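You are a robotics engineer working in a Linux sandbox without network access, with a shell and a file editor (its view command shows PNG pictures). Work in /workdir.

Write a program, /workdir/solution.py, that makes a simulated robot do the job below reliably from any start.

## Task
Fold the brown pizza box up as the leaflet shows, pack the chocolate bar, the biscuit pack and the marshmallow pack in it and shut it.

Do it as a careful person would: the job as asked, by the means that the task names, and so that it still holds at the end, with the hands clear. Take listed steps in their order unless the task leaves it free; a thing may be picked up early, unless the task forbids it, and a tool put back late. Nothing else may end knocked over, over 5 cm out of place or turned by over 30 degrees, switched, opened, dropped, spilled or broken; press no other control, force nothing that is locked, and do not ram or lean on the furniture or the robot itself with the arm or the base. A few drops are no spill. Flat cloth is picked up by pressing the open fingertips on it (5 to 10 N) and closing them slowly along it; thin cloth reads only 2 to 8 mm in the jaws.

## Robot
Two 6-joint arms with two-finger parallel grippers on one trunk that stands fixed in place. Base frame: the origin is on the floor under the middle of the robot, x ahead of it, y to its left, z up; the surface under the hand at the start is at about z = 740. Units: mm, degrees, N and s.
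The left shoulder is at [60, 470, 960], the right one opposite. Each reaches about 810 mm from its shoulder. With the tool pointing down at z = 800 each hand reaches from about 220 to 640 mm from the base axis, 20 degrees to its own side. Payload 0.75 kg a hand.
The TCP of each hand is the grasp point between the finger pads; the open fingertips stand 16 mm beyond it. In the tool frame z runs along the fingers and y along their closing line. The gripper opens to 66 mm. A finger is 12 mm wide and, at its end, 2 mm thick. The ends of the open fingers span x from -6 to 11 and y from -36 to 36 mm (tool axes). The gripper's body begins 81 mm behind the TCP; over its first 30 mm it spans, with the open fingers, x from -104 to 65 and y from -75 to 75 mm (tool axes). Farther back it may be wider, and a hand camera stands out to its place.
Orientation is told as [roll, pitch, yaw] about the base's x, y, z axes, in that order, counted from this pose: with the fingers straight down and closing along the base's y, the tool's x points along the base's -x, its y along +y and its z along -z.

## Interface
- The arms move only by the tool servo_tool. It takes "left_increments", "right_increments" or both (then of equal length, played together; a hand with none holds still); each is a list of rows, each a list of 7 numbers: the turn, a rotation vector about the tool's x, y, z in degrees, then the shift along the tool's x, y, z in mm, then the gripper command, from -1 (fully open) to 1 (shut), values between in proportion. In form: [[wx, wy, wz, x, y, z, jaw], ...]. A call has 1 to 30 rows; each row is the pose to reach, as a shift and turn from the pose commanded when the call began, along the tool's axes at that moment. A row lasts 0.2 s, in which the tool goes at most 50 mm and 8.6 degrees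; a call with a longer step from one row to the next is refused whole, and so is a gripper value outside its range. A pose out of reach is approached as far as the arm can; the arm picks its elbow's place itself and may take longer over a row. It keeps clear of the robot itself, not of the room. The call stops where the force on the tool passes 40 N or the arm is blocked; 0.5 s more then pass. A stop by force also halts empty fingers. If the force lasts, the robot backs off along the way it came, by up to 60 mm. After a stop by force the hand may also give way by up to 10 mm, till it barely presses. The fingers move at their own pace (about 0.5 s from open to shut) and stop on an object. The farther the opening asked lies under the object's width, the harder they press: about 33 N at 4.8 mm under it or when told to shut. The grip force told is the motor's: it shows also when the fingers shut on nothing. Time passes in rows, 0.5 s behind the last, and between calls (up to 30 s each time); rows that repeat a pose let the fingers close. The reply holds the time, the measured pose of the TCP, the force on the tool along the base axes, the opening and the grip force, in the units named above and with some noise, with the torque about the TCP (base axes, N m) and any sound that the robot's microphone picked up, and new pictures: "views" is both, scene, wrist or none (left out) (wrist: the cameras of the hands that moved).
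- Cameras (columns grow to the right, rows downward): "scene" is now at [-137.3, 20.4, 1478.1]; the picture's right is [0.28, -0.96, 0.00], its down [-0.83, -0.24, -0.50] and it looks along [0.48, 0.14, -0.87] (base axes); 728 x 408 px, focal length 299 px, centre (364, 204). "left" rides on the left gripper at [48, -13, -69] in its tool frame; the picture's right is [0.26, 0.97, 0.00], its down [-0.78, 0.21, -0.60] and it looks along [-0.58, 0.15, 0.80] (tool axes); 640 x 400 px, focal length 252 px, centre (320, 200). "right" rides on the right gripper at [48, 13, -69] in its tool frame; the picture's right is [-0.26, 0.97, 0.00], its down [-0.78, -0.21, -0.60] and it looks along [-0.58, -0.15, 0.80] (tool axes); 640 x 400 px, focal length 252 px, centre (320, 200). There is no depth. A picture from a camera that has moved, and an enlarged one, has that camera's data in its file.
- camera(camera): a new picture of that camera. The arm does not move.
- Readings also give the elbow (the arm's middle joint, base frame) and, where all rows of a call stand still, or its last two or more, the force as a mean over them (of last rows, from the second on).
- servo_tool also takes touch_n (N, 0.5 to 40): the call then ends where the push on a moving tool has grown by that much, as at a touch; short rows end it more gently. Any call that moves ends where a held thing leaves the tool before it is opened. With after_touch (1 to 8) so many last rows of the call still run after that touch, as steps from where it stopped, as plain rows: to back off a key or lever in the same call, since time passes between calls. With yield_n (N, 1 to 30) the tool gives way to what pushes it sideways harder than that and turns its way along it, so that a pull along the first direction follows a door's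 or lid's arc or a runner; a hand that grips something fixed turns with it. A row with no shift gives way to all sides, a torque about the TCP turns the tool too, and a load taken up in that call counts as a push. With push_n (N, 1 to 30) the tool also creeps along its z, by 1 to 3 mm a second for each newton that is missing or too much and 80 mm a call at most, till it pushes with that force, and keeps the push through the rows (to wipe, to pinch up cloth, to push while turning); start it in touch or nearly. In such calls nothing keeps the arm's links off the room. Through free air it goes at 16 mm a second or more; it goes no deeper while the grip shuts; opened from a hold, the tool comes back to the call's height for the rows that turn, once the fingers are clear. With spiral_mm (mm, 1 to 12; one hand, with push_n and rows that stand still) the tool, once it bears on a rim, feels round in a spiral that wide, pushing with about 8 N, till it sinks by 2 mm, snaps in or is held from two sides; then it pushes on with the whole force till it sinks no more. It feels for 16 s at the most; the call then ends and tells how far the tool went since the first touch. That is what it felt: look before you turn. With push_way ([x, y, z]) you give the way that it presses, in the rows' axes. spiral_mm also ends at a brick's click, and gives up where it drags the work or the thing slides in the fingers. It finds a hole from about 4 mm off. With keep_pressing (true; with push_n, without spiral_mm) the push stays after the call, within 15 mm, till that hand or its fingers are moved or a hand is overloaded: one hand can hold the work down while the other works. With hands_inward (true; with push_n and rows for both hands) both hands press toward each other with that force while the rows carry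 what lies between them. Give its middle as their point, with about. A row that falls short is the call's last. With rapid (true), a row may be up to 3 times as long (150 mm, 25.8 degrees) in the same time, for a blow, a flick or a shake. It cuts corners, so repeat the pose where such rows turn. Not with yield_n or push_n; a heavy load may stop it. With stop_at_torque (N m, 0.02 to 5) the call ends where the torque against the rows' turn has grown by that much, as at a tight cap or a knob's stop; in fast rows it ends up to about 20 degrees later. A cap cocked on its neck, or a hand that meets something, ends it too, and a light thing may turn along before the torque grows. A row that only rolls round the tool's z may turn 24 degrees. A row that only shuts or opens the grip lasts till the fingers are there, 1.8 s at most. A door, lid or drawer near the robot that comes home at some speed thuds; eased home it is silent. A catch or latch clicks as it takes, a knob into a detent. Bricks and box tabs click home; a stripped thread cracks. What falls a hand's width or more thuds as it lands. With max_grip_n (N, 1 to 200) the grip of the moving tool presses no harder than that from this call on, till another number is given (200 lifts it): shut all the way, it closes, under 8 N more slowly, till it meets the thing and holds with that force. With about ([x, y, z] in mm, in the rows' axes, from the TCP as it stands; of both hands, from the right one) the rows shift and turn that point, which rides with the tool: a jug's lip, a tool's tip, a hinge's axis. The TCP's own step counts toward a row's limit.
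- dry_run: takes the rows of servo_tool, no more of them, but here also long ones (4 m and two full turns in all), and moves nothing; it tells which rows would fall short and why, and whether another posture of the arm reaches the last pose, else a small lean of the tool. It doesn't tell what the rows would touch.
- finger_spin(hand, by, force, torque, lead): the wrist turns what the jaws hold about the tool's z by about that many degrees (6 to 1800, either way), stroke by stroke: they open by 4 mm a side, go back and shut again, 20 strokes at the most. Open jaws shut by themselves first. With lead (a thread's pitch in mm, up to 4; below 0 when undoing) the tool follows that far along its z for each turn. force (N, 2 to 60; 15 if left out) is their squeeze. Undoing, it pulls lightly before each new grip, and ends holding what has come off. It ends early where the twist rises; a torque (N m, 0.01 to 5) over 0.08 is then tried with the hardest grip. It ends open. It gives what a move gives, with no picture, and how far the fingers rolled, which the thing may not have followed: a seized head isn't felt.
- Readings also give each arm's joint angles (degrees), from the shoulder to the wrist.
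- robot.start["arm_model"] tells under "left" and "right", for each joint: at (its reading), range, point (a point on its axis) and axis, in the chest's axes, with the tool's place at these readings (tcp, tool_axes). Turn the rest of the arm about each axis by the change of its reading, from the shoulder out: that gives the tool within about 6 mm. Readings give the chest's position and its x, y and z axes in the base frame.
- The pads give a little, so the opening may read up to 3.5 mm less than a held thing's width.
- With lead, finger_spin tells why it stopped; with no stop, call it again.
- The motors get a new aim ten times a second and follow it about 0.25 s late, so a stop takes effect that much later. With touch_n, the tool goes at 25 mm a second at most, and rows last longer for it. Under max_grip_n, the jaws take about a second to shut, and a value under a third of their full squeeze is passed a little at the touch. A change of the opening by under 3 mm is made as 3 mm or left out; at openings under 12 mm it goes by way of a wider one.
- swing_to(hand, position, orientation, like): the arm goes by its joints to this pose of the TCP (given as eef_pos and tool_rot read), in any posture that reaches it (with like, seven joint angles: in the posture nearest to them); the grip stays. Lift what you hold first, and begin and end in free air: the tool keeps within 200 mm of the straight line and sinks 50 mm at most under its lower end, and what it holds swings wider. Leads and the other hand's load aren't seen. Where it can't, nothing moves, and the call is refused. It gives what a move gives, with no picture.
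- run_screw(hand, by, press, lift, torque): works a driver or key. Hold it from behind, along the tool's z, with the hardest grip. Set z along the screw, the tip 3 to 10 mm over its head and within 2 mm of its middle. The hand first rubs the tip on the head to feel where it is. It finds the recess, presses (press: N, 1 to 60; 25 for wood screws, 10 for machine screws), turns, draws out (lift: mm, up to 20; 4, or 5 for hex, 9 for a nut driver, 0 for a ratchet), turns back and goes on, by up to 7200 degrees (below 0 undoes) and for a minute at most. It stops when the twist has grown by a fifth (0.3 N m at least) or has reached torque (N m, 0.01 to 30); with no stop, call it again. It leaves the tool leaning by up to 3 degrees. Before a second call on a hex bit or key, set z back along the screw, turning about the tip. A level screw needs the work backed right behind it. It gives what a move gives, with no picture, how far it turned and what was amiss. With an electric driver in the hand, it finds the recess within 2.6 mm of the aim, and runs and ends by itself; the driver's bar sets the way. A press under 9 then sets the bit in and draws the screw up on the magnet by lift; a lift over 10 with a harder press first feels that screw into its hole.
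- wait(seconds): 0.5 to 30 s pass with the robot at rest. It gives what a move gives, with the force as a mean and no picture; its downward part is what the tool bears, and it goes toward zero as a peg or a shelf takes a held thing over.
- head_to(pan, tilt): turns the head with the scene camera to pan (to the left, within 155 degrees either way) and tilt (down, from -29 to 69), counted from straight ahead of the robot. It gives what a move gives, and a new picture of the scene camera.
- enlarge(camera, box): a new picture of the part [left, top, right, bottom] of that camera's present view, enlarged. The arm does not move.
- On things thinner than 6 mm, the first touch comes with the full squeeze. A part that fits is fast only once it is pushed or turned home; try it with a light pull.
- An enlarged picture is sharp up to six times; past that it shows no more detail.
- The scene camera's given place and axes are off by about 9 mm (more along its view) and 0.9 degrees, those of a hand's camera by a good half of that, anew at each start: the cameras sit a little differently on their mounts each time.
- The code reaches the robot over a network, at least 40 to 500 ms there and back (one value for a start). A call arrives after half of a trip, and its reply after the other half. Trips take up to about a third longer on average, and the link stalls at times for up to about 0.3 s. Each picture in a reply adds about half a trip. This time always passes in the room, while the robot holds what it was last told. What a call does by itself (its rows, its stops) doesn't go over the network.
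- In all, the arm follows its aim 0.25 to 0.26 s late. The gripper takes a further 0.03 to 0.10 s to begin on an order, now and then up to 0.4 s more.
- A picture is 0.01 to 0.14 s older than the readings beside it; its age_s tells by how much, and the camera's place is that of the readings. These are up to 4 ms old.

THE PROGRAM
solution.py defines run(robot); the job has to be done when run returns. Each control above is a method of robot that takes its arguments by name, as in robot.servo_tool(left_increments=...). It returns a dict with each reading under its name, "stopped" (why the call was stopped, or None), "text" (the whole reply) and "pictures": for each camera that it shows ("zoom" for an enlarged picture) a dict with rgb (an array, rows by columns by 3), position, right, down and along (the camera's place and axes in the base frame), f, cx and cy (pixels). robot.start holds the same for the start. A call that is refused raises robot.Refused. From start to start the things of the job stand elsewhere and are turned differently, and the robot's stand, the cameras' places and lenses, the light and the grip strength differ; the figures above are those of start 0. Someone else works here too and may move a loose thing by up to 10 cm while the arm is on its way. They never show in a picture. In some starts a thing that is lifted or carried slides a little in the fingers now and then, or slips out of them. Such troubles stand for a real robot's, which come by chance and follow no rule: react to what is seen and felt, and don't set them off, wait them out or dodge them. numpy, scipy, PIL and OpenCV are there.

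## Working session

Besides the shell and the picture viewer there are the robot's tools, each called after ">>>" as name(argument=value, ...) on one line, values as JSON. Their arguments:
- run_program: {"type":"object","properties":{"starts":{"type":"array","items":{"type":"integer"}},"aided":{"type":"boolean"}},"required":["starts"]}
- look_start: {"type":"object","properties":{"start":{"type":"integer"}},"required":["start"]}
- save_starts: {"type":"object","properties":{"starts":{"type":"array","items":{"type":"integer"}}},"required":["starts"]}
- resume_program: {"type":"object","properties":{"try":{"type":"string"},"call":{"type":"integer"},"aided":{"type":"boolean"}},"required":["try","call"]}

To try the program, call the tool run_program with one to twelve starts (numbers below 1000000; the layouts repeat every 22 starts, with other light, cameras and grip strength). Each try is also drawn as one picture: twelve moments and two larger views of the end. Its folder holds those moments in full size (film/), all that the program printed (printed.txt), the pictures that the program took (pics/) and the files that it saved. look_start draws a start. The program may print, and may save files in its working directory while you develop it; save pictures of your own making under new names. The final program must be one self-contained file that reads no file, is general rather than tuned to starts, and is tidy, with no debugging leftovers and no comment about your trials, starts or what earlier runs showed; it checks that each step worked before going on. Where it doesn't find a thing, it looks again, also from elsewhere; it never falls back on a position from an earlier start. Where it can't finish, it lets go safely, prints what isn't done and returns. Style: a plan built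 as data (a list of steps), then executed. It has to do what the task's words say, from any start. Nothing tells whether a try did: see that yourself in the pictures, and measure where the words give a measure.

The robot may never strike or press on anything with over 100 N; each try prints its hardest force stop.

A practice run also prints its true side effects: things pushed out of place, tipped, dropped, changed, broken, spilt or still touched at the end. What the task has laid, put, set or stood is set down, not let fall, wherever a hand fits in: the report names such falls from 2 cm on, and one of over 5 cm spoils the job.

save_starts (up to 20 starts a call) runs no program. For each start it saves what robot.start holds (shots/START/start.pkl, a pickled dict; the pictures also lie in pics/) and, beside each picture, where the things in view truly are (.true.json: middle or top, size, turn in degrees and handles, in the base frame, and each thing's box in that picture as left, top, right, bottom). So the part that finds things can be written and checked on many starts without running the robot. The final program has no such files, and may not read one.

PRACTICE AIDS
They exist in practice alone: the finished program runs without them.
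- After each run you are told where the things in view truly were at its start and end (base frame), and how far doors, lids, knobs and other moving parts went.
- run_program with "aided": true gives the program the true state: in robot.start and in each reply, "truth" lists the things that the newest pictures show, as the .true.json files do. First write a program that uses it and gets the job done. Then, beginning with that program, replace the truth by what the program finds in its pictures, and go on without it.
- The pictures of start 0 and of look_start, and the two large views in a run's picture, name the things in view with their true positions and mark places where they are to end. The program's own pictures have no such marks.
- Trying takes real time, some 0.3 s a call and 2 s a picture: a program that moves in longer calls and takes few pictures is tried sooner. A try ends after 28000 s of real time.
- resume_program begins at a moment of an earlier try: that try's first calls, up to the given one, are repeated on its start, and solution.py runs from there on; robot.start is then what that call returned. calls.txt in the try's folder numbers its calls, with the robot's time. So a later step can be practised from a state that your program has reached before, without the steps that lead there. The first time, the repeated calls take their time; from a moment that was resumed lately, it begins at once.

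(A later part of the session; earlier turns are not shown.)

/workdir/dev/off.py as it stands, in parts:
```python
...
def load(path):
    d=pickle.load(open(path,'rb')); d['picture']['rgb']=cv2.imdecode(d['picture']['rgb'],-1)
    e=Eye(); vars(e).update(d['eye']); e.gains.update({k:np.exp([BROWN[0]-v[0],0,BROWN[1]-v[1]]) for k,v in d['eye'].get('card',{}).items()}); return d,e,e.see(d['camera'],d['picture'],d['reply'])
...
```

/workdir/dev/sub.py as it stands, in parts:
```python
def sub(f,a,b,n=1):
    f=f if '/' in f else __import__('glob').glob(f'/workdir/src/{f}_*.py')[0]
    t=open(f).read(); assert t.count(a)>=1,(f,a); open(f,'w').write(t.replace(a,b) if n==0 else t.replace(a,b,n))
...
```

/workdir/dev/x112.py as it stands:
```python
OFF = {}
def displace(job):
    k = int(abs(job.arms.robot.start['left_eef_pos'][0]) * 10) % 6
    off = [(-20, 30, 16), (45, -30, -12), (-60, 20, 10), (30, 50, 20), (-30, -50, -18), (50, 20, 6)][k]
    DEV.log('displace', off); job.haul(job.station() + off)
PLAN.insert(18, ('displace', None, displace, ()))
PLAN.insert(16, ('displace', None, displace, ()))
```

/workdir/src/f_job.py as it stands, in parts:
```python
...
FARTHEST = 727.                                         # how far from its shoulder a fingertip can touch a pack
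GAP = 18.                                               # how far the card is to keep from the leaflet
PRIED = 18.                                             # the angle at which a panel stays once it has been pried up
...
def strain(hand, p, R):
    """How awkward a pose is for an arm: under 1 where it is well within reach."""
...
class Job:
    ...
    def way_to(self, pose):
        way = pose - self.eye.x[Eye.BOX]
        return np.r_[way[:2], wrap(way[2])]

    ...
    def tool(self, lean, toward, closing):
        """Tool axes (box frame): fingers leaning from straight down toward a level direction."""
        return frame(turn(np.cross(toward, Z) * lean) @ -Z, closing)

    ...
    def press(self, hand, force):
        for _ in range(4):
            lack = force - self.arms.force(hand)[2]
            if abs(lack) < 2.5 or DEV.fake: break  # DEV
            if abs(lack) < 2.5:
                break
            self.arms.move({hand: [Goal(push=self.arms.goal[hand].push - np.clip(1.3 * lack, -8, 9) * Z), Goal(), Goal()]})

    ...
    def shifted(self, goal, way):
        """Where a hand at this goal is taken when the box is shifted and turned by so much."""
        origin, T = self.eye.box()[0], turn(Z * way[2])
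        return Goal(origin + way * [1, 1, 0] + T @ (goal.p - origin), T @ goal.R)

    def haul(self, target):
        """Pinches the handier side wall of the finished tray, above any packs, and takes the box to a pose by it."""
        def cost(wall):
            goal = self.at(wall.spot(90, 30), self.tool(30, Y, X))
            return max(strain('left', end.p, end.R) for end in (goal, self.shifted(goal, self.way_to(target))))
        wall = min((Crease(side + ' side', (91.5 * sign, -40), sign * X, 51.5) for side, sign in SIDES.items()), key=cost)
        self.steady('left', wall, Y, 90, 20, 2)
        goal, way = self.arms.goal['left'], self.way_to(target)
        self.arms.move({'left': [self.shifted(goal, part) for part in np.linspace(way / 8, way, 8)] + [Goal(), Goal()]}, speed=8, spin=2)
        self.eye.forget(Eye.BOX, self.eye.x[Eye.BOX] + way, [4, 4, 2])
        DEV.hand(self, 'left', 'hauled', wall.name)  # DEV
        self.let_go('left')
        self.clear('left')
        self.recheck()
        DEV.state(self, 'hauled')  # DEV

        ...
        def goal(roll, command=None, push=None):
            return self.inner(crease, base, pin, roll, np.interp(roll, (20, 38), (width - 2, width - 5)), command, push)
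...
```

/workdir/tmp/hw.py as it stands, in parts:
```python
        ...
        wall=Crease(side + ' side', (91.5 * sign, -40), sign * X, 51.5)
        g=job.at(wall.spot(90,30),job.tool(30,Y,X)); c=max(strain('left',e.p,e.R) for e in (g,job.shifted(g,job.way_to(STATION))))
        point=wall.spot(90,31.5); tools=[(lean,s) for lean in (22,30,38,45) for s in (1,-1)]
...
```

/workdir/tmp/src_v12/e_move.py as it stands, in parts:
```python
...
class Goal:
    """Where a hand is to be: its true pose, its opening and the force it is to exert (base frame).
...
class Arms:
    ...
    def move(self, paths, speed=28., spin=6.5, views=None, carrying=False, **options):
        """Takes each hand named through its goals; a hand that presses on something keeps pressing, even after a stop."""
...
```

```bash
cd /workdir && sed -i 's/job.tool(30,Y,X)/job.tool(45,Y,X)/' tmp/hw.py && python3 tmp/hw.py
```

```text
-100 l45+ 0.7/0.7 | r45+ 0.9/0.9 | l30- 1.2/0.9 | l45+ 0.7/0.7 | l22- 1.1/1.2 | l45+ 0.7/0.7 | l22+ 0.8/1.2 | l45+ 0.7/0.7
-70 l45+ 0.8/0.8 | r45+ 0.7/0.7 | l30- 1.1/0.9 | r45+ 0.7/0.7 | l30+ 1.0/0.9 | l45+ 0.7/0.7 | l22+ 0.8/1.2 | l45+ 0.7/0.7
-40 r30- 0.9/0.6 | r45+ 0.7/0.7 | l38+ 1.0/0.7 | r45+ 0.7/0.7 | l30+ 1.0/0.9 | l45+ 0.7/0.7 | l22+ 0.7/1.2 | l45+ 0.7/0.7
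0 r38+ 0.8/0.8 | r45+ 0.7/0.7 | l38+ 0.8/0.7 | r45+ 0.7/0.7 | l30+ 0.9/0.9 | r45+ 0.7/0.7 | l30+ 0.7/0.9 | l45+ 0.7/0.7
50 r45+ 0.7/0.7 | r45+ 0.7/0.7 | l45+ 0.9/0.9 | r45+ 0.7/0.7 | l38+ 0.7/0.7 | r45+ 0.7/0.7 | l45+ 0.7/0.7 | l45+ 0.7/0.7
100 r45+ 0.8/0.8 | r45+ 0.8/0.8 | r38- 1.0/0.8 | r45+ 0.7/0.7 | l45+ 0.8/0.8 | r45+ 0.7/0.7 | l45+ 0.7/0.7 | r45+ 0.7/0.7
```

```bash
cd /workdir && grep -n "SIDES =" src/*.py; cat dev/hooks.py | cut -c1-220 | head -90; ls runs/111_start381 | grep "^s" | wc -l
```

```text
src/c_card.py:12:SIDES = {'right': 1, 'left': -1}
import pickle, traceback, base64
np.set_printoptions(precision=1, suppress=True, linewidth=220)
SHORT = {'front wall': 'front', 'wall top': 'rim', 'inner wall': 'inner', 'back wall': 'back', 'right lid wing': 'right wing', 'left lid wing': 'left wing', 'lid flap': 'flap', 'front flap': 'flap', 'tuck flap': 'flap'}
def abbr(k): return ''.join(w[0] for w in k.split()) if ' ' in k else k
class Dev:
    def __init__(s): s.done = set(); s.n = 0; s.things = {}; s.f = open('log.txt', 'w'); s.fake = s.torque = False; s.reply = None
    def called(s, r):
        s.n += 1; t = r.get('truth')
        for x in (t['things'] if isinstance(t, dict) else t) if t else []:
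            k = x['name'].replace('brown pizza box ', ''); s.things[SHORT.get(k, k)] = x
        heard = [l[:200] for l in r.get('text', '').split('\n') if l.strip() and not re.match(r'(time_s|left_|right_|chest|head pan|(left|right) joints allow|stopped|stops so far)', l)] if 'left_eef_pos' in r else []
        if heard: s.log('   TEXT', heard)
        if r.get('stopped'): s.log('   STOP', r['stopped'][:120])
    def log(s, *a): print(s.n, *a, file=s.f); s.f.flush()
    def true(s, k): return s.things['brown pizza box']['tilt'] if k == 'floor' and s.things else s.things[k]['now'] if k in s.things else np.nan
    def state(s, job, tag=''):
        e = job.eye; b = s.things.get('brown pizza box')
        s.log(tag, 'box', e.x[e.BOX], round(getattr(e, 'share', 0), 2), *([b['centre'], b['yaw'] % 360, b['tilt']] if b else []), ' '.join(f'{abbr(k)} {e.angle(k):.0f}~{e.doubt(k):.0f}/{s.true(k):.0f}' for k in NAMES if 
    def hand(s, job, h, tag='', *panels):
        o, B = job.eye.box(); p, R = job.arms.pose(h); w = job.arms.width(h); g = job.arms.goal[h]
        s.log(tag, h[0], *[np.int32(np.round(B.T @ (p + R @ [low_corner(B.T @ R), k * w / 2, TIP_Z] - o))) for k in (-1, 1)], 'F', np.int32(B.T @ job.arms.force(h)), *(['T', np.int32(100 * B.T @ job.arms.torque(h))] if s
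    def trouble(s, job):
        e = traceback.format_exc(); s.log('TROUBLE', ' '.join(re.findall(r'line \d+, in (\w+)', e)), e.strip().split('\n')[-1][:200]); [s.hand(job, h, 'exc') for h in HANDS]; s.state(job)
    def keep(s, job, camera, picture, options):
        pic = dict(picture, rgb=cv2.imencode('.png', np.asarray(picture['rgb']))[1])
        pickle.dump(dict(camera=camera, picture=pic, reply={k: v for k, v in job.arms.reply.items() if k not in ('pictures', 'truth')}, options=options, things=s.things,
                         eye={a: b for a, b in vars(job.eye).items() if a != 'last'}), open(f'v{s.n:03d}_{camera}.pkl', 'wb'))
    def pack(s, k): t = s.things.get(k); return np.array([*t['centre'][:2], t['yaw']]) if t else None
    def packed(s, name):
        s.done.add(name); t = s.things.get(name); b = s.things.get('brown pizza box')
        if t and b: s.log('packed', turn(-Z * b['yaw']) @ (np.array(t['centre']) - b['centre']), wrap(t['yaw'] - b['yaw']), t.get('tilt'))
    def look(s, job, h): job.arms.call('camera', camera=h)
    def draw(s, job):
        if s.fake: return
        view, x, goal, miss = job.eye.last; im = np.uint8(255 * (view.rgb / 255.) ** .7).copy(); pose, fr = job.eye.scene(view, x); im[view.hidden[::2, ::2] > 0, 2] |= 64
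        for i, P in OUTLINES:
            Q = np.c_[P, np.full(len(P), 1.5)] @ fr[0][i].T + fr[1][i]
            if ((Q - pose[0]) @ pose[1][:, 2] > 10).all(): cv2.polylines(im, [np.int32(view.project(pose, Q) * 4)], True, (255, 0, 255), 1, cv2.LINE_AA, 2)
        for u, m in zip(goal, miss): cv2.circle(im, tuple(np.int32(u + .5).tolist()), 1, (255, 255, 0) if abs(m) < 1.5 else (255, 0, 0), -1)
        cv2.imwrite(f'fit{s.n:03d}_{view.camera}.jpg', im[:, :, ::-1])
    def save(s, job, k):
        if s.fake: return
        d = dict(n=s.n, things=s.things, eye={a: b for a, b in vars(job.eye).items() if a != 'last'}, goal={h: vars(g) for h, g in job.arms.goal.items()}, arms={a: getattr(job.arms, a) for a in ('sent', 'q', 'way')},
                 job={a: b for a, b in vars(job).items() if a not in ('eye', 'arms') and not isinstance(b, View)})
        pickle.dump(d, open(f'ck{k:02d}.pkl' if isinstance(k, int) else k + '.pkl', 'wb'))
    def load(s, job, blob):
        d = pickle.loads(base64.b64decode(blob)); s.n = d['n']; s.things = d['things']; vars(job.eye).update(d['eye']); job.eye.gains.update({k:np.exp([BROWN[0]-v[0],0,BROWN[1]-v[1]]) for k,v in vars(job.eye).pop('card',
        job.arms.goal = {h: Goal(**g) for h, g in d['goal'].items()}
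DEV = Dev()
AID = False
187
```

```bash
cd /workdir && cat > tmp/pp.py <<'E'
import glob,re,pickle,numpy as np
np.set_printoptions(precision=0,suppress=True)
for tag in ('top','home'):
  P=[]
  for f in sorted(glob.glob('runs/1[01]*/log.txt')):
    for l in open(f):
        m=re.match(r'(\d+) '+tag+r' r .*F \[ *(\S+) +(\S+) +(\S+)\]',l)
        if m:
            try: d=pickle.load(open(f.replace('log.txt',f's{int(m[1]):03d}.pkl'),'rb'))
            except Exception as e: continue
            P.append((d['goal']['right']['push'][2],int(m[4])))
  P=np.array(P); print(tag,len(P),np.percentile(P,[0,10,50,90,100],axis=0).T)
E
python3 tmp/pp.py; ./L 111_start364 280 292 200; ./L 102_start308 270 300 200 | head -40
```

```text
top 58 [[-46. -38. -35. -31. -25.]
 [  2.  22.  23.  25.  32.]]
home 35 [[-52. -51. -47. -43. -41.]
 [ 29.  30.  32.  35.  35.]]
284 seat -1.8 -35 l [6 -210 0] [4 -144 2] F [-3 3 22] w 66.1 g 1.5 inner 10.2
286 stage l [6 -201 6] [5 -149 2] F [5 -5 25] w 52.5 g 11.1 inner 16.7
287 stage l [6 -200 10] [5 -148 2] F [5 -7 26] w 52.8 g 14.2 inner 21.4
288 stage l [6 -199 16] [4 -148 2] F [7 -8 29] w 52.5 g 12.8 inner 25.8
289 STOP stopped in row 5 (left hand): the force on the tool passed its limit at 40 N (the readings are from after the stop); the
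289 stage l [6 -197 21] [5 -149 3] F [0 0 6] w 51.9 g 11.1 inner 29.5
290 rolled l [0 -209 28] [0 -143 28] F [-3 5 -2] w 65.8 g 0.0 inner 10.9
270 half r [104 84 34] [50 85 34] F [3 3 2] w 53.7 g 0.3 rbe 114.6 rs 85.5
272 full r [92 63 32] [65 64 32] F [1 2 0] w 26.6 g 0.5 rbe 148.9 rs 85.9
276 left r [105 124 106] [60 124 106] F [0 0 -1] w 45.0 g 0.0 rbe 83.9 rs 91.6
278 gauge right side 88.8 0.11 91.0 91.6
278 gauge right back ear 83.7 0.13 87.0 83.9
278 ck7 box [427.1 -42.3 180.4] 0.95 [430.0, -42.0, 742.0] 180.0 0 rfe 88~3/84 rbe 84~3/84 ls 94~0/92 lfe 91~3/86 lbe -38~0/-38
278 == 8 fold the left back ear in t 676.5
278 gauge left back ear -38.7 0.12 -38.1 -37.8
281 steady l [-94 -40 30] [-92 -40 30] F [-7 6 7] w 1.8 g 32.8 ls 86.3
281 style [0. -3.4 -9.4] -20 [np.float64(0.5), 0.5, 0.5, 0.5, 0.5]
286 half r [-53 84 32] [-109 84 32] F [6 4 2] w 55.9 g 0.5 lbe 122.0 ls 86.4
288 full r [-70 60 33] [-97 60 33] F [6 4 1] w 27.6 g 0.2 lbe 155.7 ls 86.3
292 left r [-66 126 102] [-109 127 102] F [-1 -1 -3] w 42.8 g 0.0 lbe 87.7 ls 91.5
294 gauge left side 92.3 0.1 92.9 91.5
294 gauge left back ear 86.5 0.13 87.5 87.7
294 ck8 box [424.1 -39.2 180.2] 0.97 [427.0, -39.0, 742.0] 180.0 0 rfe 88~3/84 rbe 84~2/84 ls 92~3/92 lfe 90~3/86 lbe 87~3/88
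294 == 9 raise the front wall t 722.2
299 hold [0. -6.2 -7.9] r [34 126 0] [-31 126 0] F [-3 -3 21] w 65.8 g 0.6
```

```bash
cd /workdir && ./S 107_start338 "pack |near|grasp|on top|drawn|TROUBLE|GAVE|^[0-9]+ \[" 220 | tail -50; grep -n "PACKS =" -A4 src/*.py; ./S 111_start404 "pack |near|grasp|on top|drawn|TROUBLE|GAVE|^[0-9]+ \[" 200 | tail -22
```

```text
740 on top l [-239 -142 18] [-250 -167 18] F [8 -3 3] w 27.0 g 0.0
740 [0.7 -1.3 2. ]
742 drawn l [-136 -188 11] [-147 -213 12] F [-8 3 -3] w 27.0 g 0.0
742 [-1.5 -0.8 -5.5] [706. 56. -112.]
744 pack marshmallow pack [702.3 48.3 66.7] 0.99 [706. 56. -112.]
744 grasp (20, -1) 3.9
745 near [701.8 48.5 247.8] 1.0 [706. 56. -112.]
747 on top l [-237 -140 20] [-248 -165 20] F [6 -2 2] w 27.0 g 0.0
747 [-1.3 -3.1 3.9]
749 drawn l [-133 -188 10] [-144 -213 10] F [-6 3 -3] w 27.0 g 0.1
749 [-4.3 -0.6 -7.1] [706. 56. -112.]
751 pack marshmallow pack [702.2 48.3 67.4] 0.98 [706. 56. -112.]
751 grasp (25, -1) 3.88
752 near [701.7 48.5 247.8] 0.98 [706. 56. -112.]
754 on top l [-238 -142 16] [-249 -167 16] F [11 -6 3] w 27.0 g 0.0
754 [0.3 -1.2 -0.1]
756 drawn l [-137 -188 11] [-148 -213 11] F [-8 4 -4] w 27.0 g 0.1
756 [-0.7 -0.9 -5.6] [706. 56. -112.]
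757 TROUBLE perform pack transfer pick_up <run_path>.Failed: the marshmallow pack lies out of reach
759 inside marshmallow pack 0.07
760 pack marshmallow pack [703.7 49.3 66. ] 0.99 [706. 56. -112.]
760 grasp (15, -1) 3.92
761 near [701.7 48.5 247.4] 0.98 [706. 56. -112.]
763 on top l [-239 -143 17] [-251 -168 17] F [11 -5 2] w 27.0 g 0.0
763 [1.8 -0.3 0.7]
765 drawn l [-135 -191 11] [-146 -215 11] F [-4 1 -3] w 27.0 g 0.2
765 [-2. 1.8 -5.7] [705. 56. -112.]
767 pack marshmallow pack [704. 48. 68.1] 0.96 [705. 56. -112.]
767 grasp (25, -1) 3.9
768 near [702. 48.4 247. ] 0.98 [705. 56. -112.]
770 on top l [-238 -143 16] [-249 -168 15] F [10 -6 2] w 27.0 g 0.2
770 [0.3 -0.3 -0.5]
772 drawn l [-136 -188 11] [-147 -213 11] F [-6 4 -3] w 27.0 g 0.0
772 [-1.9 -0.8 -5.8] [705. 56. -112.]
774 pack marshmallow pack [703.6 48.4 67. ] 0.98 [705. 56. -112.]
774 grasp (20, -1) 3.91
775 near [701.5 48.7 247. ] 0.97 [705. 56. -112.]
777 on top l [-241 -140 21] [-252 -165 21] F [11 -5 2] w 27.0 g 0.0
777 [3. -3.3 5.3]
779 drawn l [-137 -188 13] [-148 -212 13] F [-5 2 -3] w 27.0 g 0.1
779 [-0.6 -1.2 -3.6] [705. 56. -112.]
781 pack marshmallow pack [702.6 47.6 67.4] 0.97 [705. 56. -112.]
781 grasp (25, -1) 3.9
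782 near [701.8 48.5 247. ] 0.99 [705. 56. -112.]
784 on top l [-237 -143 19] [-249 -167 19] F [10 -6 2] w 27.0 g 0.0
784 [-0.5 -0.6 2.7]
786 drawn l [-136 -188 13] [-148 -213 12] F [-9 4 -3] w 27.0 g 0.0
786 [-1.1 -0.8 -4.5] [705. 56. -112.]
787 TROUBLE perform pack transfer pick_up <run_path>.Failed: the marshmallow pack lies out of reach
788 GAVE UP
src/c_card.py:81:PACKS = {'chocolate bar': ((125, 40, 17), (.36, 9)), 'biscuit pack': ((125, 42, 22), (-9, .12)),
src/c_card.py-82-         'marshmallow pack': ((125, 44, 22), (.12, .36))}
src/c_card.py-83-
src/c_card.py-84-
src/c_card.py-85-def pack_hull(name, pose, height=0.):
646 near [646.1 326.7 347.3] 0.95 [654. 331. -13.]
656 inside biscuit pack 0.86
656 == 18 pack the marshmallow pack t 1657.6
657 pack marshmallow pack [650.4 103.3 68.1] 0.98 [650. 111. -110.]
657 grasp (20, -1) 2.79
658 near [644.3 105.5 248.8] 0.9 [650. 111. -110.]
660 on top l [-211 -130 20] [-225 -154 20] F [7 -5 3] w 27.0 g 0.1
660 [1.1 -0.1 3.6] [-93.3 58.2 0. ]
662 drawn l [-119 -183 20] [-132 -206 20] F [-6 4 0] w 27.0 g 0.1
662 [3.4 -2.6 3.3] [562. 165. -109.]
665 pack marshmallow pack [561.9 159.4 69.8] 0.98 [562. 165. -109.]
665 grasp (25, -1) 1.17
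666 near [556.9 160.2 250.2] 0.89 [562. 165. -109.]
668 on top l [-123 -182 20] [-136 -205 20] F [6 -3 5] w 27.0 g 0.0
668 [1.6 -0. 3.9] [-25.5 15.9 0. ]
670 drawn l [-96 -196 20] [-110 -219 20] F [-7 3 -1] w 27.0 g 0.2
670 [1.5 -1.4 3.3] [539. 179. -114.]
673 pack marshmallow pack [538.4 172.6 66. ] 0.97 [539. 179. -114.]
673 grasp (15, -1) 0.82
674 near [534.5 173. 244.9] 0.86 [539. 179. -114.]
675 near [534.7 173.4 244.9] 0.83 [539. 179. -114.]
684 inside marshmallow pack 0.97
```

```bash
cd /workdir && cat > tmp/e.py <<'E'
exec(open('dev/sub.py').read())
sub('f','''        """Pinches the handier side wall of the finished tray, above any packs, and takes the box to a pose by it."""''',
'''        """Pinches a side wall of the finished tray, the near one if that is within reach, and takes the box to a pose by it."""''')
sub('f',"self.tool(30, Y, X))\n            return max(strain('left', end.p, end.R) for end in (goal, self.shifted(goal, self.way_to(target))))",
"self.tool(45, Y, X))\n            return max(1, *[strain('left', end.p, end.R) for end in (goal, self.shifted(goal, self.way_to(target)))])")
sub('f',"            self.arms.move({hand: [Goal(push=self.arms.goal[hand].push - np.clip(1.3 * lack, -8, 9) * Z), Goal(), Goal()]})",
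"            push = np.maximum(self.arms.goal[hand].push - np.clip(1.3 * lack, -8, 9) * Z, -MOST_PUSH)\n            self.arms.move({hand: [Goal(push=push), Goal(), Goal()]})")
sub('f',"GAP = 18. ","MOST_PUSH = 52.                                         # the most that is asked of an arm; friction takes up a part of it\nGAP = 18. ")
E
python3 tmp/e.py; grep -n -A9 "def press(" src/f_job.py; python3 build.py dev/x112.py; for k in 0 1 2 3; do K=$k python3 dev/fake2.py $((k*5+1)) $((k*5+2)) > tmp/o$k.txt 2>&1 & done; wait; cat tmp/o[0-3].txt | cut -c1-250
```

```text
290:    def press(self, hand, force):
291-        for _ in range(4):
292-            lack = force - self.arms.force(hand)[2]
293-            if abs(lack) < 2.5 or DEV.fake: break  # DEV
294-            if abs(lack) < 2.5:
295-                break
296-            push = np.maximum(self.arms.goal[hand].push - np.clip(1.3 * lack, -8, 9) * Z, -MOST_PUSH)
297-            self.arms.move({hand: [Goal(push=push), Goal(), Goal()]})
298-
299-    def hold(self, hand, point, toward, force=20., later=lambda goal: goal, width=OPEN):
start 1 calls 540 pics 179 s 853 1r:far596 1
start 2 calls 539 pics 179 s 854  
start 6 calls 540 pics 179 s 853 1r:far595 1
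start 7 calls 539 pics 179 s 840 440l:far594 442l:far593 445l:far595 3
start 11 calls 539 pics 179 s 851 1r:far592 1
start 12 calls 546 pics 184 s 855  
start 16 calls 539 pics 179 s 852 1r:far599 1
start 17 calls 547 pics 184 s 862  
```

>>> run_program(starts=[381,448,331,162,78,125,440,441,442,443,444,445], aided=true)

```text
start 381: the program ran to its end; ended at 1374 s after 598 calls; force stops 0; side effects: none; picture: runs/112_start381/film.png
truly, at the start (base frame, mm): brown pizza box middle [466.0, -68.0, 741.0], turned -179.0 degrees; chocolate bar middle [562.0, 355.0, 748.0], turned 2.0 degrees; brown pizza box inside top [466.0, -70.0, 743.0], turned -179.0 degrees; biscuit pack middle [369.0, 295.0, 751.0], turned -180.0 degrees; marshmallow pack middle [568.0, 227.0, 751.0], turned -14.0 degrees; brown pizza box right side middle [349.0, -70.0, 741.0], turned to 0.0 degrees (shut 90.0, open 0.0); brown pizza box right front ear middle [347.0, 52.0, 741.0], turned to -0.0 degrees (shut 90.0, open 0.0); brown pizza box right back ear middle [352.0, -192.0, 741.0], turned to 0.0 degrees (shut 90.0, open 0.0); brown pizza box front wall middle [464.0, 54.0, 741.0], turned to -0.0 degrees (shut 90.0, open 0.0); brown pizza box back wall middle [469.0, -190.0, 741.0], turned to -0.0 degrees (shut 90.0, open 0.0); brown pizza box wall top middle [464.0, 83.0, 741.0], turned to -0.0 degrees (shut 90.0, open 0.0); brown pizza box inner wall middle [463.0, 112.0, 741.0], turned to 0.0 degrees (shut 90.0, open 0.0); brown pizza box left side middle [584.0, -66.0, 741.0], turned to 0.0 degrees (shut 90.0, open 0.0); brown pizza box right lid wing middle [364.0, -313.0, 741.0], turned to 0.0 degrees (shut 90.0, open 0.0); brown pizza box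 left front ear middle [581.0, 57.0, 741.0], turned to -0.0 degrees (shut 90.0, open 0.0); brown pizza box left back ear middle [586.0, -188.0, 741.0], turned to 0.0 degrees (shut 90.0, open 0.0)
truly, at the end (base frame, mm): brown pizza box middle [424.0, -42.0, 741.0], turned -180.0 degrees; brown pizza box back wall middle [424.0, -140.0, 767.0], turned to 87.5 degrees (shut 90.0, open 0.0); brown pizza box wall top middle [423.0, 51.0, 793.0], turned to 88.1 degrees (shut 90.0, open 0.0); brown pizza box front wall middle [423.0, 55.0, 767.0], turned to 89.4 degrees (shut 90.0, open 0.0); brown pizza box inner wall middle [423.0, 48.0, 768.0], turned to 91.1 degrees (shut 90.0, open 0.0); brown pizza box lid flap middle [424.0, 43.0, 772.0], turned to 87.4 degrees (shut 90.0, open 0.0); brown pizza box lid middle [424.0, -49.0, 793.0], turned to 92.3 degrees (shut 90.0, open 0.0); brown pizza box right lid wing middle [339.0, -46.0, 773.0], turned to 95.2 degrees (shut 90.0, open 0.0)
truly, parts that move: brown pizza box right side turns from 90 (shut) to 0 (open) degrees: 0 at the start, 0 to 161.6 on the way, 89.2 at the end; brown pizza box right front ear turns from 90 (shut) to 0 (open) degrees: -0 at the start, -75.7 to 150 on the way, 89.6 at the end; brown pizza box right back ear turns from 90 (shut) to 0 (open) degrees: 0 at the start, -76.1 to 151.2 on the way, 89.4 at the end; brown pizza box front wall turns from 90 (shut) to 0 (open) degrees: -0 at the start, -0.1 to 90.6 on the way, 89.4 at the end; brown pizza box back wall turns from 90 (shut) to 0 (open) degrees: -0 at the start, -2.4 to 90.5 on the way, 87.5 at the end; brown pizza box wall top turns from 90 (shut) to 0 (open) degrees: -0 at the start, -1.1 to 89.7 on the way, 88.1 at the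 end; brown pizza box inner wall turns from 90 (shut) to 0 (open) degrees: 0 at the start, 0 to 123 on the way, 91.1 at the end; brown pizza box left side turns from 90 (shut) to 0 (open) degrees: 0 at the start, 0 to 158.3 on the way, 89.3 at the end

start 448: the program ran to its end; ended at 1645 s after 669 calls; force stops 0; side effects: none; picture: runs/112_start448/film.png
truly, at the start (base frame, mm): brown pizza box middle [353.0, -161.0, 741.0], turned 155.0 degrees; chocolate bar middle [606.0, 248.0, 748.0], turned -171.0 degrees; brown pizza box inside top [352.0, -163.0, 743.0], turned 155.0 degrees; biscuit pack middle [466.0, 71.0, 751.0], turned -35.0 degrees; marshmallow pack middle [650.0, 111.0, 751.0], turned -110.0 degrees; brown pizza box right front ear middle [298.0, -1.0, 741.0], turned to -0.0 degrees (shut 90.0, open 0.0); brown pizza box right side middle [247.0, -112.0, 741.0], turned to 0.0 degrees (shut 90.0, open 0.0); brown pizza box inner wall middle [428.0, 2.0, 741.0], turned to -0.0 degrees (shut 90.0, open 0.0); brown pizza box front wall middle [404.0, -50.0, 741.0], turned to -0.0 degrees (shut 90.0, open 0.0); brown pizza box back wall middle [302.0, -272.0, 741.0], turned to -0.0 degrees (shut 90.0, open 0.0); brown pizza box wall top middle [416.0, -24.0, 741.0], turned to -0.0 degrees (shut 90.0, open 0.0); brown pizza box left side middle [460.0, -210.0, 741.0], turned to 0.0 degrees (shut 90.0, open 0.0); brown pizza box left front ear middle [511.0, -99.0, 741.0], turned to -0.0 degrees (shut 90.0, open 0.0); brown pizza box left back ear middle [408.0, -321.0, 741.0], turned to 0.0 degrees (shut 90.0, open 0.0); brown pizza box lid middle [253.0, -379.0, 741.0], turned to 0.0 degrees (shut 90.0, open 0.0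); brown pizza box left lid wing middle [349.0, -427.0, 741.0], turned to 0.0 degrees (shut 90.0, open 0.0)
truly, at the end (base frame, mm): brown pizza box middle [416.0, -29.0, 741.0], turned 175.0 degrees; box leaflet middle [628.0, -396.0, 873.0], turned -133.0 degrees; brown pizza box wall top middle [425.0, 64.0, 793.0], turned to 87.7 degrees (shut 90.0, open 0.0); brown pizza box back wall middle [407.0, -126.0, 767.0], turned to 87.5 degrees (shut 90.0, open 0.0); brown pizza box front wall middle [425.0, 68.0, 767.0], turned to 89.4 degrees (shut 90.0, open 0.0); brown pizza box inner wall middle [425.0, 60.0, 768.0], turned to 91.5 degrees (shut 90.0, open 0.0); brown pizza box lid flap middle [424.0, 56.0, 773.0], turned to 87.5 degrees (shut 90.0, open 0.0)
truly, parts that move: brown pizza box right front ear turns from 90 (shut) to 0 (open) degrees: -0 at the start, -76.6 to 150.7 on the way, 89.6 at the end; brown pizza box right side turns from 90 (shut) to 0 (open) degrees: 0 at the start, 0 to 161.9 on the way, 89.7 at the end; brown pizza box inner wall turns from 90 (shut) to 0 (open) degrees: -0 at the start, -0.1 to 125.5 on the way, 91.5 at the end; brown pizza box front wall turns from 90 (shut) to 0 (open) degrees: -0 at the start, -0.1 to 90.6 on the way, 89.4 at the end; brown pizza box back wall turns from 90 (shut) to 0 (open) degrees: -0 at the start, -2.4 to 90.5 on the way, 87.5 at the end; brown pizza box wall top turns from 90 (shut) to 0 (open) degrees: -0 at the start, -1.4 to 89.4 on the way, 87.7 at the end; brown pizza box left side turns from 90 (shut) to 0 (open) degrees: 0 at the start, 0 to 157.1 on the way, 90.9 at the end; brown pizza box left front ear turns from 90 (shut) to 0 (open) degrees: -0 at the start, -60.8 to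 156.2 on the way, 89.6 at the end

start 331: the program ran to its end; ended at 1360 s after 609 calls; force stops 0; side effects: none; picture: runs/112_start331/film.png
truly, at the start (base frame, mm): brown pizza box middle [362.0, -20.0, 741.0], turned -177.0 degrees; chocolate bar middle [323.0, 336.0, 748.0], turned 59.0 degrees; brown pizza box inside top [362.0, -21.0, 743.0], turned -177.0 degrees; biscuit pack middle [520.0, 216.0, 751.0], turned 3.0 degrees; marshmallow pack middle [592.0, 326.0, 751.0], turned 46.0 degrees; brown pizza box right side middle [245.0, -25.0, 741.0], turned to 0.0 degrees (shut 90.0, open 0.0); brown pizza box right front ear middle [240.0, 97.0, 741.0], turned to -0.0 degrees (shut 90.0, open 0.0); brown pizza box front wall middle [357.0, 102.0, 741.0], turned to -0.0 degrees (shut 90.0, open 0.0); brown pizza box wall top middle [355.0, 131.0, 741.0], turned to 0.0 degrees (shut 90.0, open 0.0); brown pizza box right back ear middle [251.0, -147.0, 741.0], turned to 0.0 degrees (shut 90.0, open 0.0); brown pizza box back wall middle [368.0, -142.0, 741.0], turned to -0.0 degrees (shut 90.0, open 0.0); brown pizza box inner wall middle [354.0, 160.0, 741.0], turned to 0.0 degrees (shut 90.0, open 0.0); brown pizza box left side middle [479.0, -15.0, 741.0], turned to 0.0 degrees (shut 90.0, open 0.0); brown pizza box left front ear middle [473.0, 108.0, 741.0], turned to -0.0 degrees (shut 90.0, open 0.0); brown pizza box left back ear middle [484.0, -136.0, 741.0], turned to 0.0 degrees (shut 90.0, open 0.0); brown pizza box right lid wing middle [266.0, -267.0, 741.0], turned to 0.0 degrees (shut 90.0, open 0.0)
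truly, at the end (base frame, mm): brown pizza box middle [424.0, -47.0, 741.0], turned -178.0 degrees; brown pizza box right back ear middle [364.0, -142.0, 767.0], turned to 89.4 degrees (shut 90.0, open 0.0); brown pizza box wall top middle [421.0, 47.0, 793.0], turned to 88.5 degrees (shut 90.0, open 0.0); brown pizza box back wall middle [428.0, -144.0, 767.0], turned to 87.2 degrees (shut 90.0, open 0.0); brown pizza box lid flap middle [421.0, 38.0, 787.0], turned to 90.2 degrees (shut 90.0, open 0.0); brown pizza box front wall middle [421.0, 50.0, 767.0], turned to 89.4 degrees (shut 90.0, open 0.0); brown pizza box inner wall middle [421.0, 43.0, 768.0], turned to 90.7 degrees (shut 90.0, open 0.0); brown pizza box right lid wing middle [340.0, -52.0, 781.0], turned to 97.0 degrees (shut 90.0, open 0.0); brown pizza box lid middle [425.0, -54.0, 800.0], turned to 88.0 degrees (shut 90.0, open 0.0)
truly, parts that move: brown pizza box right side turns from 90 (shut) to 0 (open) degrees: 0 at the start, 0 to 161.2 on the way, 89.1 at the end; brown pizza box right front ear turns from 90 (shut) to 0 (open) degrees: -0 at the start, -74.3 to 149.8 on the way, 89.6 at the end; brown pizza box front wall turns from 90 (shut) to 0 (open) degrees: -0 at the start, -0.1 to 90.6 on the way, 89.4 at the end; brown pizza box wall top turns from 90 (shut) to 0 (open) degrees: 0 at the start, -1.2 to 90.2 on the way, 88.5 at the end; brown pizza box right back ear turns from 90 (shut) to 0 (open) degrees: 0 at the start, -74.7 to 152.8 on the way, 89.4 at the end; brown pizza box back wall turns from 90 (shut) to 0 (open) degrees: -0 at the start, -2.2 to 90.5 on the way, 87.2 at the end; brown pizza box inner wall turns from 90 (shut) to 0 (open) degrees: 0 at the start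, 0 to 121.8 on the way, 90.7 at the end; brown pizza box left side turns from 90 (shut) to 0 (open) degrees: 0 at the start, 0 to 159 on the way, 89.8 at the end

start 162: the program ran to its end; ended at 1835 s after 741 calls; force stops 1, the hardest at 81 N; side effects: none; picture: runs/112_start162/film.png
truly, at the start (base frame, mm): brown pizza box middle [353.0, -161.0, 741.0], turned 155.0 degrees; chocolate bar middle [606.0, 248.0, 748.0], turned -171.0 degrees; brown pizza box inside top [352.0, -163.0, 743.0], turned 155.0 degrees; biscuit pack middle [466.0, 71.0, 751.0], turned -35.0 degrees; marshmallow pack middle [650.0, 111.0, 751.0], turned -110.0 degrees; brown pizza box inner wall middle [428.0, 2.0, 741.0], turned to -0.0 degrees (shut 90.0, open 0.0); brown pizza box right front ear middle [298.0, -1.0, 741.0], turned to -0.0 degrees (shut 90.0, open 0.0); brown pizza box wall top middle [416.0, -24.0, 741.0], turned to -0.0 degrees (shut 90.0, open 0.0); brown pizza box right side middle [247.0, -112.0, 741.0], turned to 0.0 degrees (shut 90.0, open 0.0); brown pizza box front wall middle [404.0, -50.0, 741.0], turned to -0.0 degrees (shut 90.0, open 0.0); brown pizza box back wall middle [302.0, -272.0, 741.0], turned to -0.0 degrees (shut 90.0, open 0.0); brown pizza box left side middle [460.0, -210.0, 741.0], turned to 0.0 degrees (shut 90.0, open 0.0); brown pizza box left front ear middle [511.0, -99.0, 741.0], turned to -0.0 degrees (shut 90.0, open 0.0); brown pizza box left back ear middle [409.0, -321.0, 741.0], turned to 0.0 degrees (shut 90.0, open 0.0); brown pizza box lid middle [253.0, -379.0, 741.0], turned to 0.0 degrees (shut 90.0, open 0.0); brown pizza box left lid wing middle [349.0, -427.0, 741.0], turned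 to 0.0 degrees (shut 90.0, open 0.0)
truly, at the end (base frame, mm): brown pizza box middle [424.0, -16.0, 741.0], turned 180.0 degrees; box leaflet middle [628.0, -396.0, 873.0], turned -133.0 degrees; brown pizza box wall top middle [425.0, 77.0, 793.0], turned to 89.6 degrees (shut 90.0, open 0.0); brown pizza box front wall middle [425.0, 81.0, 767.0], turned to 89.4 degrees (shut 90.0, open 0.0); brown pizza box inner wall middle [425.0, 74.0, 767.0], turned to 89.6 degrees (shut 90.0, open 0.0); brown pizza box lid flap middle [425.0, 69.0, 769.0], turned to 86.7 degrees (shut 90.0, open 0.0); brown pizza box back wall middle [423.0, -114.0, 767.0], turned to 87.6 degrees (shut 90.0, open 0.0)
truly, parts that move: brown pizza box inner wall turns from 90 (shut) to 0 (open) degrees: -0 at the start, -0 to 123.2 on the way, 89.6 at the end; brown pizza box right front ear turns from 90 (shut) to 0 (open) degrees: -0 at the start, -74.7 to 150.7 on the way, 89.6 at the end; brown pizza box wall top turns from 90 (shut) to 0 (open) degrees: -0 at the start, -0.4 to 91.3 on the way, 89.6 at the end; brown pizza box right side turns from 90 (shut) to 0 (open) degrees: 0 at the start, 0 to 161.3 on the way, 89.1 at the end; brown pizza box front wall turns from 90 (shut) to 0 (open) degrees: -0 at the start, -0.1 to 90.6 on the way, 89.4 at the end; brown pizza box back wall turns from 90 (shut) to 0 (open) degrees: -0 at the start, -2.4 to 90.5 on the way, 87.6 at the end; brown pizza box left side turns from 90 (shut) to 0 (open) degrees: 0 at the start, 0 to 153.7 on the way, 90.5 at the end; brown pizza box left front ear turns from 90 (shut) to 0 (open) degrees: -0 at the start, -49 to 156.3 on the way, 89.6 at the end
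fold the left wing: a move ended early: stopped in row 12 (left hand): the force on the tool passed its limit at 81 N (the readings are from after the stop); the commanded pose is now the measured one

start 78: the program ran to its end; ended at 1402 s after 645 calls; force stops 0; side effects: none; picture: runs/112_start78/film.png
truly, at the start (base frame, mm): brown pizza box middle [370.0, -39.0, 741.0], turned -173.0 degrees; chocolate bar middle [311.0, 282.0, 748.0], turned -68.0 degrees; brown pizza box inside top [370.0, -41.0, 743.0], turned -173.0 degrees; biscuit pack middle [531.0, 270.0, 751.0], turned 97.0 degrees; marshmallow pack middle [622.0, 261.0, 751.0], turned -104.0 degrees; brown pizza box right side middle [253.0, -54.0, 741.0], turned to -0.0 degrees (shut 90.0, open 0.0); brown pizza box right front ear middle [238.0, 68.0, 741.0], turned to -0.0 degrees (shut 90.0, open 0.0); brown pizza box front wall middle [354.0, 82.0, 741.0], turned to -0.0 degrees (shut 90.0, open 0.0); brown pizza box wall top middle [351.0, 111.0, 741.0], turned to -0.0 degrees (shut 90.0, open 0.0); brown pizza box right back ear middle [269.0, -174.0, 741.0], turned to 0.0 degrees (shut 90.0, open 0.0); brown pizza box back wall middle [385.0, -160.0, 741.0], turned to -0.0 degrees (shut 90.0, open 0.0); brown pizza box inner wall middle [347.0, 139.0, 741.0], turned to 0.0 degrees (shut 90.0, open 0.0); brown pizza box left side middle [486.0, -24.0, 741.0], turned to 0.0 degrees (shut 90.0, open 0.0); brown pizza box left front ear middle [470.0, 98.0, 741.0], turned to -0.0 degrees (shut 90.0, open 0.0); brown pizza box left back ear middle [501.0, -145.0, 741.0], turned to 0.0 degrees (shut 90.0, open 0.0); brown pizza box right lid wing middle [294.0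, -293.0, 741.0], turned to 0.0 degrees (shut 90.0, open 0.0)
truly, at the end (base frame, mm): brown pizza box middle [428.0, -39.0, 741.0], turned -178.0 degrees; brown pizza box wall top middle [424.0, 54.0, 793.0], turned to 87.9 degrees (shut 90.0, open 0.0); brown pizza box back wall middle [431.0, -137.0, 767.0], turned to 87.6 degrees (shut 90.0, open 0.0); brown pizza box front wall middle [424.0, 57.0, 767.0], turned to 89.4 degrees (shut 90.0, open 0.0); brown pizza box inner wall middle [424.0, 50.0, 768.0], turned to 91.3 degrees (shut 90.0, open 0.0); brown pizza box lid flap middle [424.0, 46.0, 770.0], turned to 86.8 degrees (shut 90.0, open 0.0)
truly, parts that move: brown pizza box right side turns from 90 (shut) to 0 (open) degrees: -0 at the start, -0 to 160.5 on the way, 89.3 at the end; brown pizza box right front ear turns from 90 (shut) to 0 (open) degrees: -0 at the start, -72.2 to 147.9 on the way, 89.6 at the end; brown pizza box front wall turns from 90 (shut) to 0 (open) degrees: -0 at the start, -0.1 to 90.6 on the way, 89.4 at the end; brown pizza box wall top turns from 90 (shut) to 0 (open) degrees: -0 at the start, -0 to 89.4 on the way, 87.9 at the end; brown pizza box right back ear turns from 90 (shut) to 0 (open) degrees: 0 at the start, -72.6 to 151.1 on the way, 89.5 at the end; brown pizza box back wall turns from 90 (shut) to 0 (open) degrees: -0 at the start, -2.3 to 90.5 on the way, 87.6 at the end; brown pizza box inner wall turns from 90 (shut) to 0 (open) degrees: 0 at the start, -0.1 to 121.7 on the way, 91.3 at the end; brown pizza box left side turns from 90 (shut) to 0 (open) degrees: 0 at the start, 0 to 159.3 on the way, 89.5 at the end

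start 125: the program ran to its end; ended at 1551 s after 619 calls; force stops 0; side effects: none; picture: runs/112_start125/film.png
truly, at the start (base frame, mm): brown pizza box middle [450.0, -85.0, 741.0], turned -165.0 degrees; chocolate bar middle [369.0, 263.0, 748.0], turned 92.0 degrees; brown pizza box inside top [451.0, -86.0, 743.0], turned -165.0 degrees; biscuit pack middle [543.0, 278.0, 751.0], turned -107.0 degrees; marshmallow pack middle [685.0, 266.0, 751.0], turned 78.0 degrees; brown pizza box right front ear middle [306.0, 4.0, 741.0], turned to -0.0 degrees (shut 90.0, open 0.0); brown pizza box right side middle [337.0, -114.0, 741.0], turned to -0.0 degrees (shut 90.0, open 0.0); brown pizza box front wall middle [419.0, 34.0, 741.0], turned to -0.0 degrees (shut 90.0, open 0.0); brown pizza box wall top middle [412.0, 61.0, 741.0], turned to -0.0 degrees (shut 90.0, open 0.0); brown pizza box inner wall middle [405.0, 89.0, 741.0], turned to 0.0 degrees (shut 90.0, open 0.0); brown pizza box right back ear middle [368.0, -232.0, 741.0], turned to 0.0 degrees (shut 90.0, open 0.0); brown pizza box left front ear middle [532.0, 63.0, 741.0], turned to -0.0 degrees (shut 90.0, open 0.0); brown pizza box back wall middle [481.0, -203.0, 741.0], turned to -0.0 degrees (shut 90.0, open 0.0); brown pizza box left side middle [564.0, -55.0, 741.0], turned to 0.0 degrees (shut 90.0, open 0.0); brown pizza box left back ear middle [594.0, -173.0, 741.0], turned to 0.0 degrees (shut 90.0, open 0.0); brown pizza box right lid wing middle [408.0, -347.0, 741.0], turned to 0.0 degrees (shut 90.0, open 0.0)
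truly, at the end (base frame, mm): brown pizza box middle [423.0, -41.0, 741.0], turned -176.0 degrees; brown pizza box right back ear middle [366.0, -139.0, 767.0], turned to 89.4 degrees (shut 90.0, open 0.0); brown pizza box wall top middle [416.0, 52.0, 793.0], turned to 88.1 degrees (shut 90.0, open 0.0); brown pizza box back wall middle [430.0, -139.0, 767.0], turned to 87.5 degrees (shut 90.0, open 0.0); brown pizza box front wall middle [416.0, 55.0, 767.0], turned to 89.4 degrees (shut 90.0, open 0.0); brown pizza box inner wall middle [416.0, 48.0, 768.0], turned to 91.1 degrees (shut 90.0, open 0.0); brown pizza box lid flap middle [416.0, 44.0, 773.0], turned to 87.6 degrees (shut 90.0, open 0.0)
truly, parts that move: brown pizza box right front ear turns from 90 (shut) to 0 (open) degrees: -0 at the start, -74.9 to 147.9 on the way, 89.6 at the end; brown pizza box right side turns from 90 (shut) to 0 (open) degrees: -0 at the start, -0 to 161.4 on the way, 89.3 at the end; brown pizza box front wall turns from 90 (shut) to 0 (open) degrees: -0 at the start, -0.1 to 90.6 on the way, 89.4 at the end; brown pizza box wall top turns from 90 (shut) to 0 (open) degrees: -0 at the start, -0.8 to 89.7 on the way, 88.1 at the end; brown pizza box inner wall turns from 90 (shut) to 0 (open) degrees: 0 at the start, -0.1 to 121.9 on the way, 91.1 at the end; brown pizza box right back ear turns from 90 (shut) to 0 (open) degrees: 0 at the start, -75.3 to 150.3 on the way, 89.4 at the end; brown pizza box left front ear turns from 90 (shut) to 0 (open) degrees: -0 at the start, -50.4 to 153.7 on the way, 89.6 at the end; brown pizza box back wall turns from 90 (shut) to 0 (open) degrees: -0 at the start, -2.3 to 90.5 on the way, 87.5 at the end

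start 440: the program ran to its end; ended at 1414 s after 652 calls; force stops 0; side effects: none; picture: runs/112_start440/film.png
truly, at the start (base frame, mm): brown pizza box middle [374.0, -32.0, 741.0], turned 157.0 degrees; chocolate bar middle [315.0, 269.0, 748.0], turned -56.0 degrees; brown pizza box inside top [373.0, -34.0, 743.0], turned 157.0 degrees; biscuit pack middle [423.0, 298.0, 751.0], turned -69.0 degrees; marshmallow pack middle [528.0, 350.0, 751.0], turned 77.0 degrees; brown pizza box right side middle [266.0, 14.0, 741.0], turned to -0.0 degrees (shut 90.0, open 0.0); brown pizza box front wall middle [422.0, 81.0, 741.0], turned to -0.0 degrees (shut 90.0, open 0.0); brown pizza box right front ear middle [314.0, 126.0, 741.0], turned to -0.0 degrees (shut 90.0, open 0.0); brown pizza box wall top middle [433.0, 107.0, 741.0], turned to 0.0 degrees (shut 90.0, open 0.0); brown pizza box back wall middle [326.0, -145.0, 741.0], turned to -0.0 degrees (shut 90.0, open 0.0); brown pizza box left side middle [482.0, -78.0, 741.0], turned to 0.0 degrees (shut 90.0, open 0.0); brown pizza box inner wall middle [444.0, 133.0, 741.0], turned to 0.0 degrees (shut 90.0, open 0.0); brown pizza box right back ear middle [219.0, -99.0, 741.0], turned to 0.0 degrees (shut 90.0, open 0.0); brown pizza box left front ear middle [529.0, 35.0, 741.0], turned to -0.0 degrees (shut 90.0, open 0.0); brown pizza box left back ear middle [434.0, -190.0, 741.0], turned to 0.0 degrees (shut 90.0, open 0.0); brown pizza box lid middle [281.0, -252.0, 741.0], turned to -0.0 degrees (shut 90.0, open 0.0)
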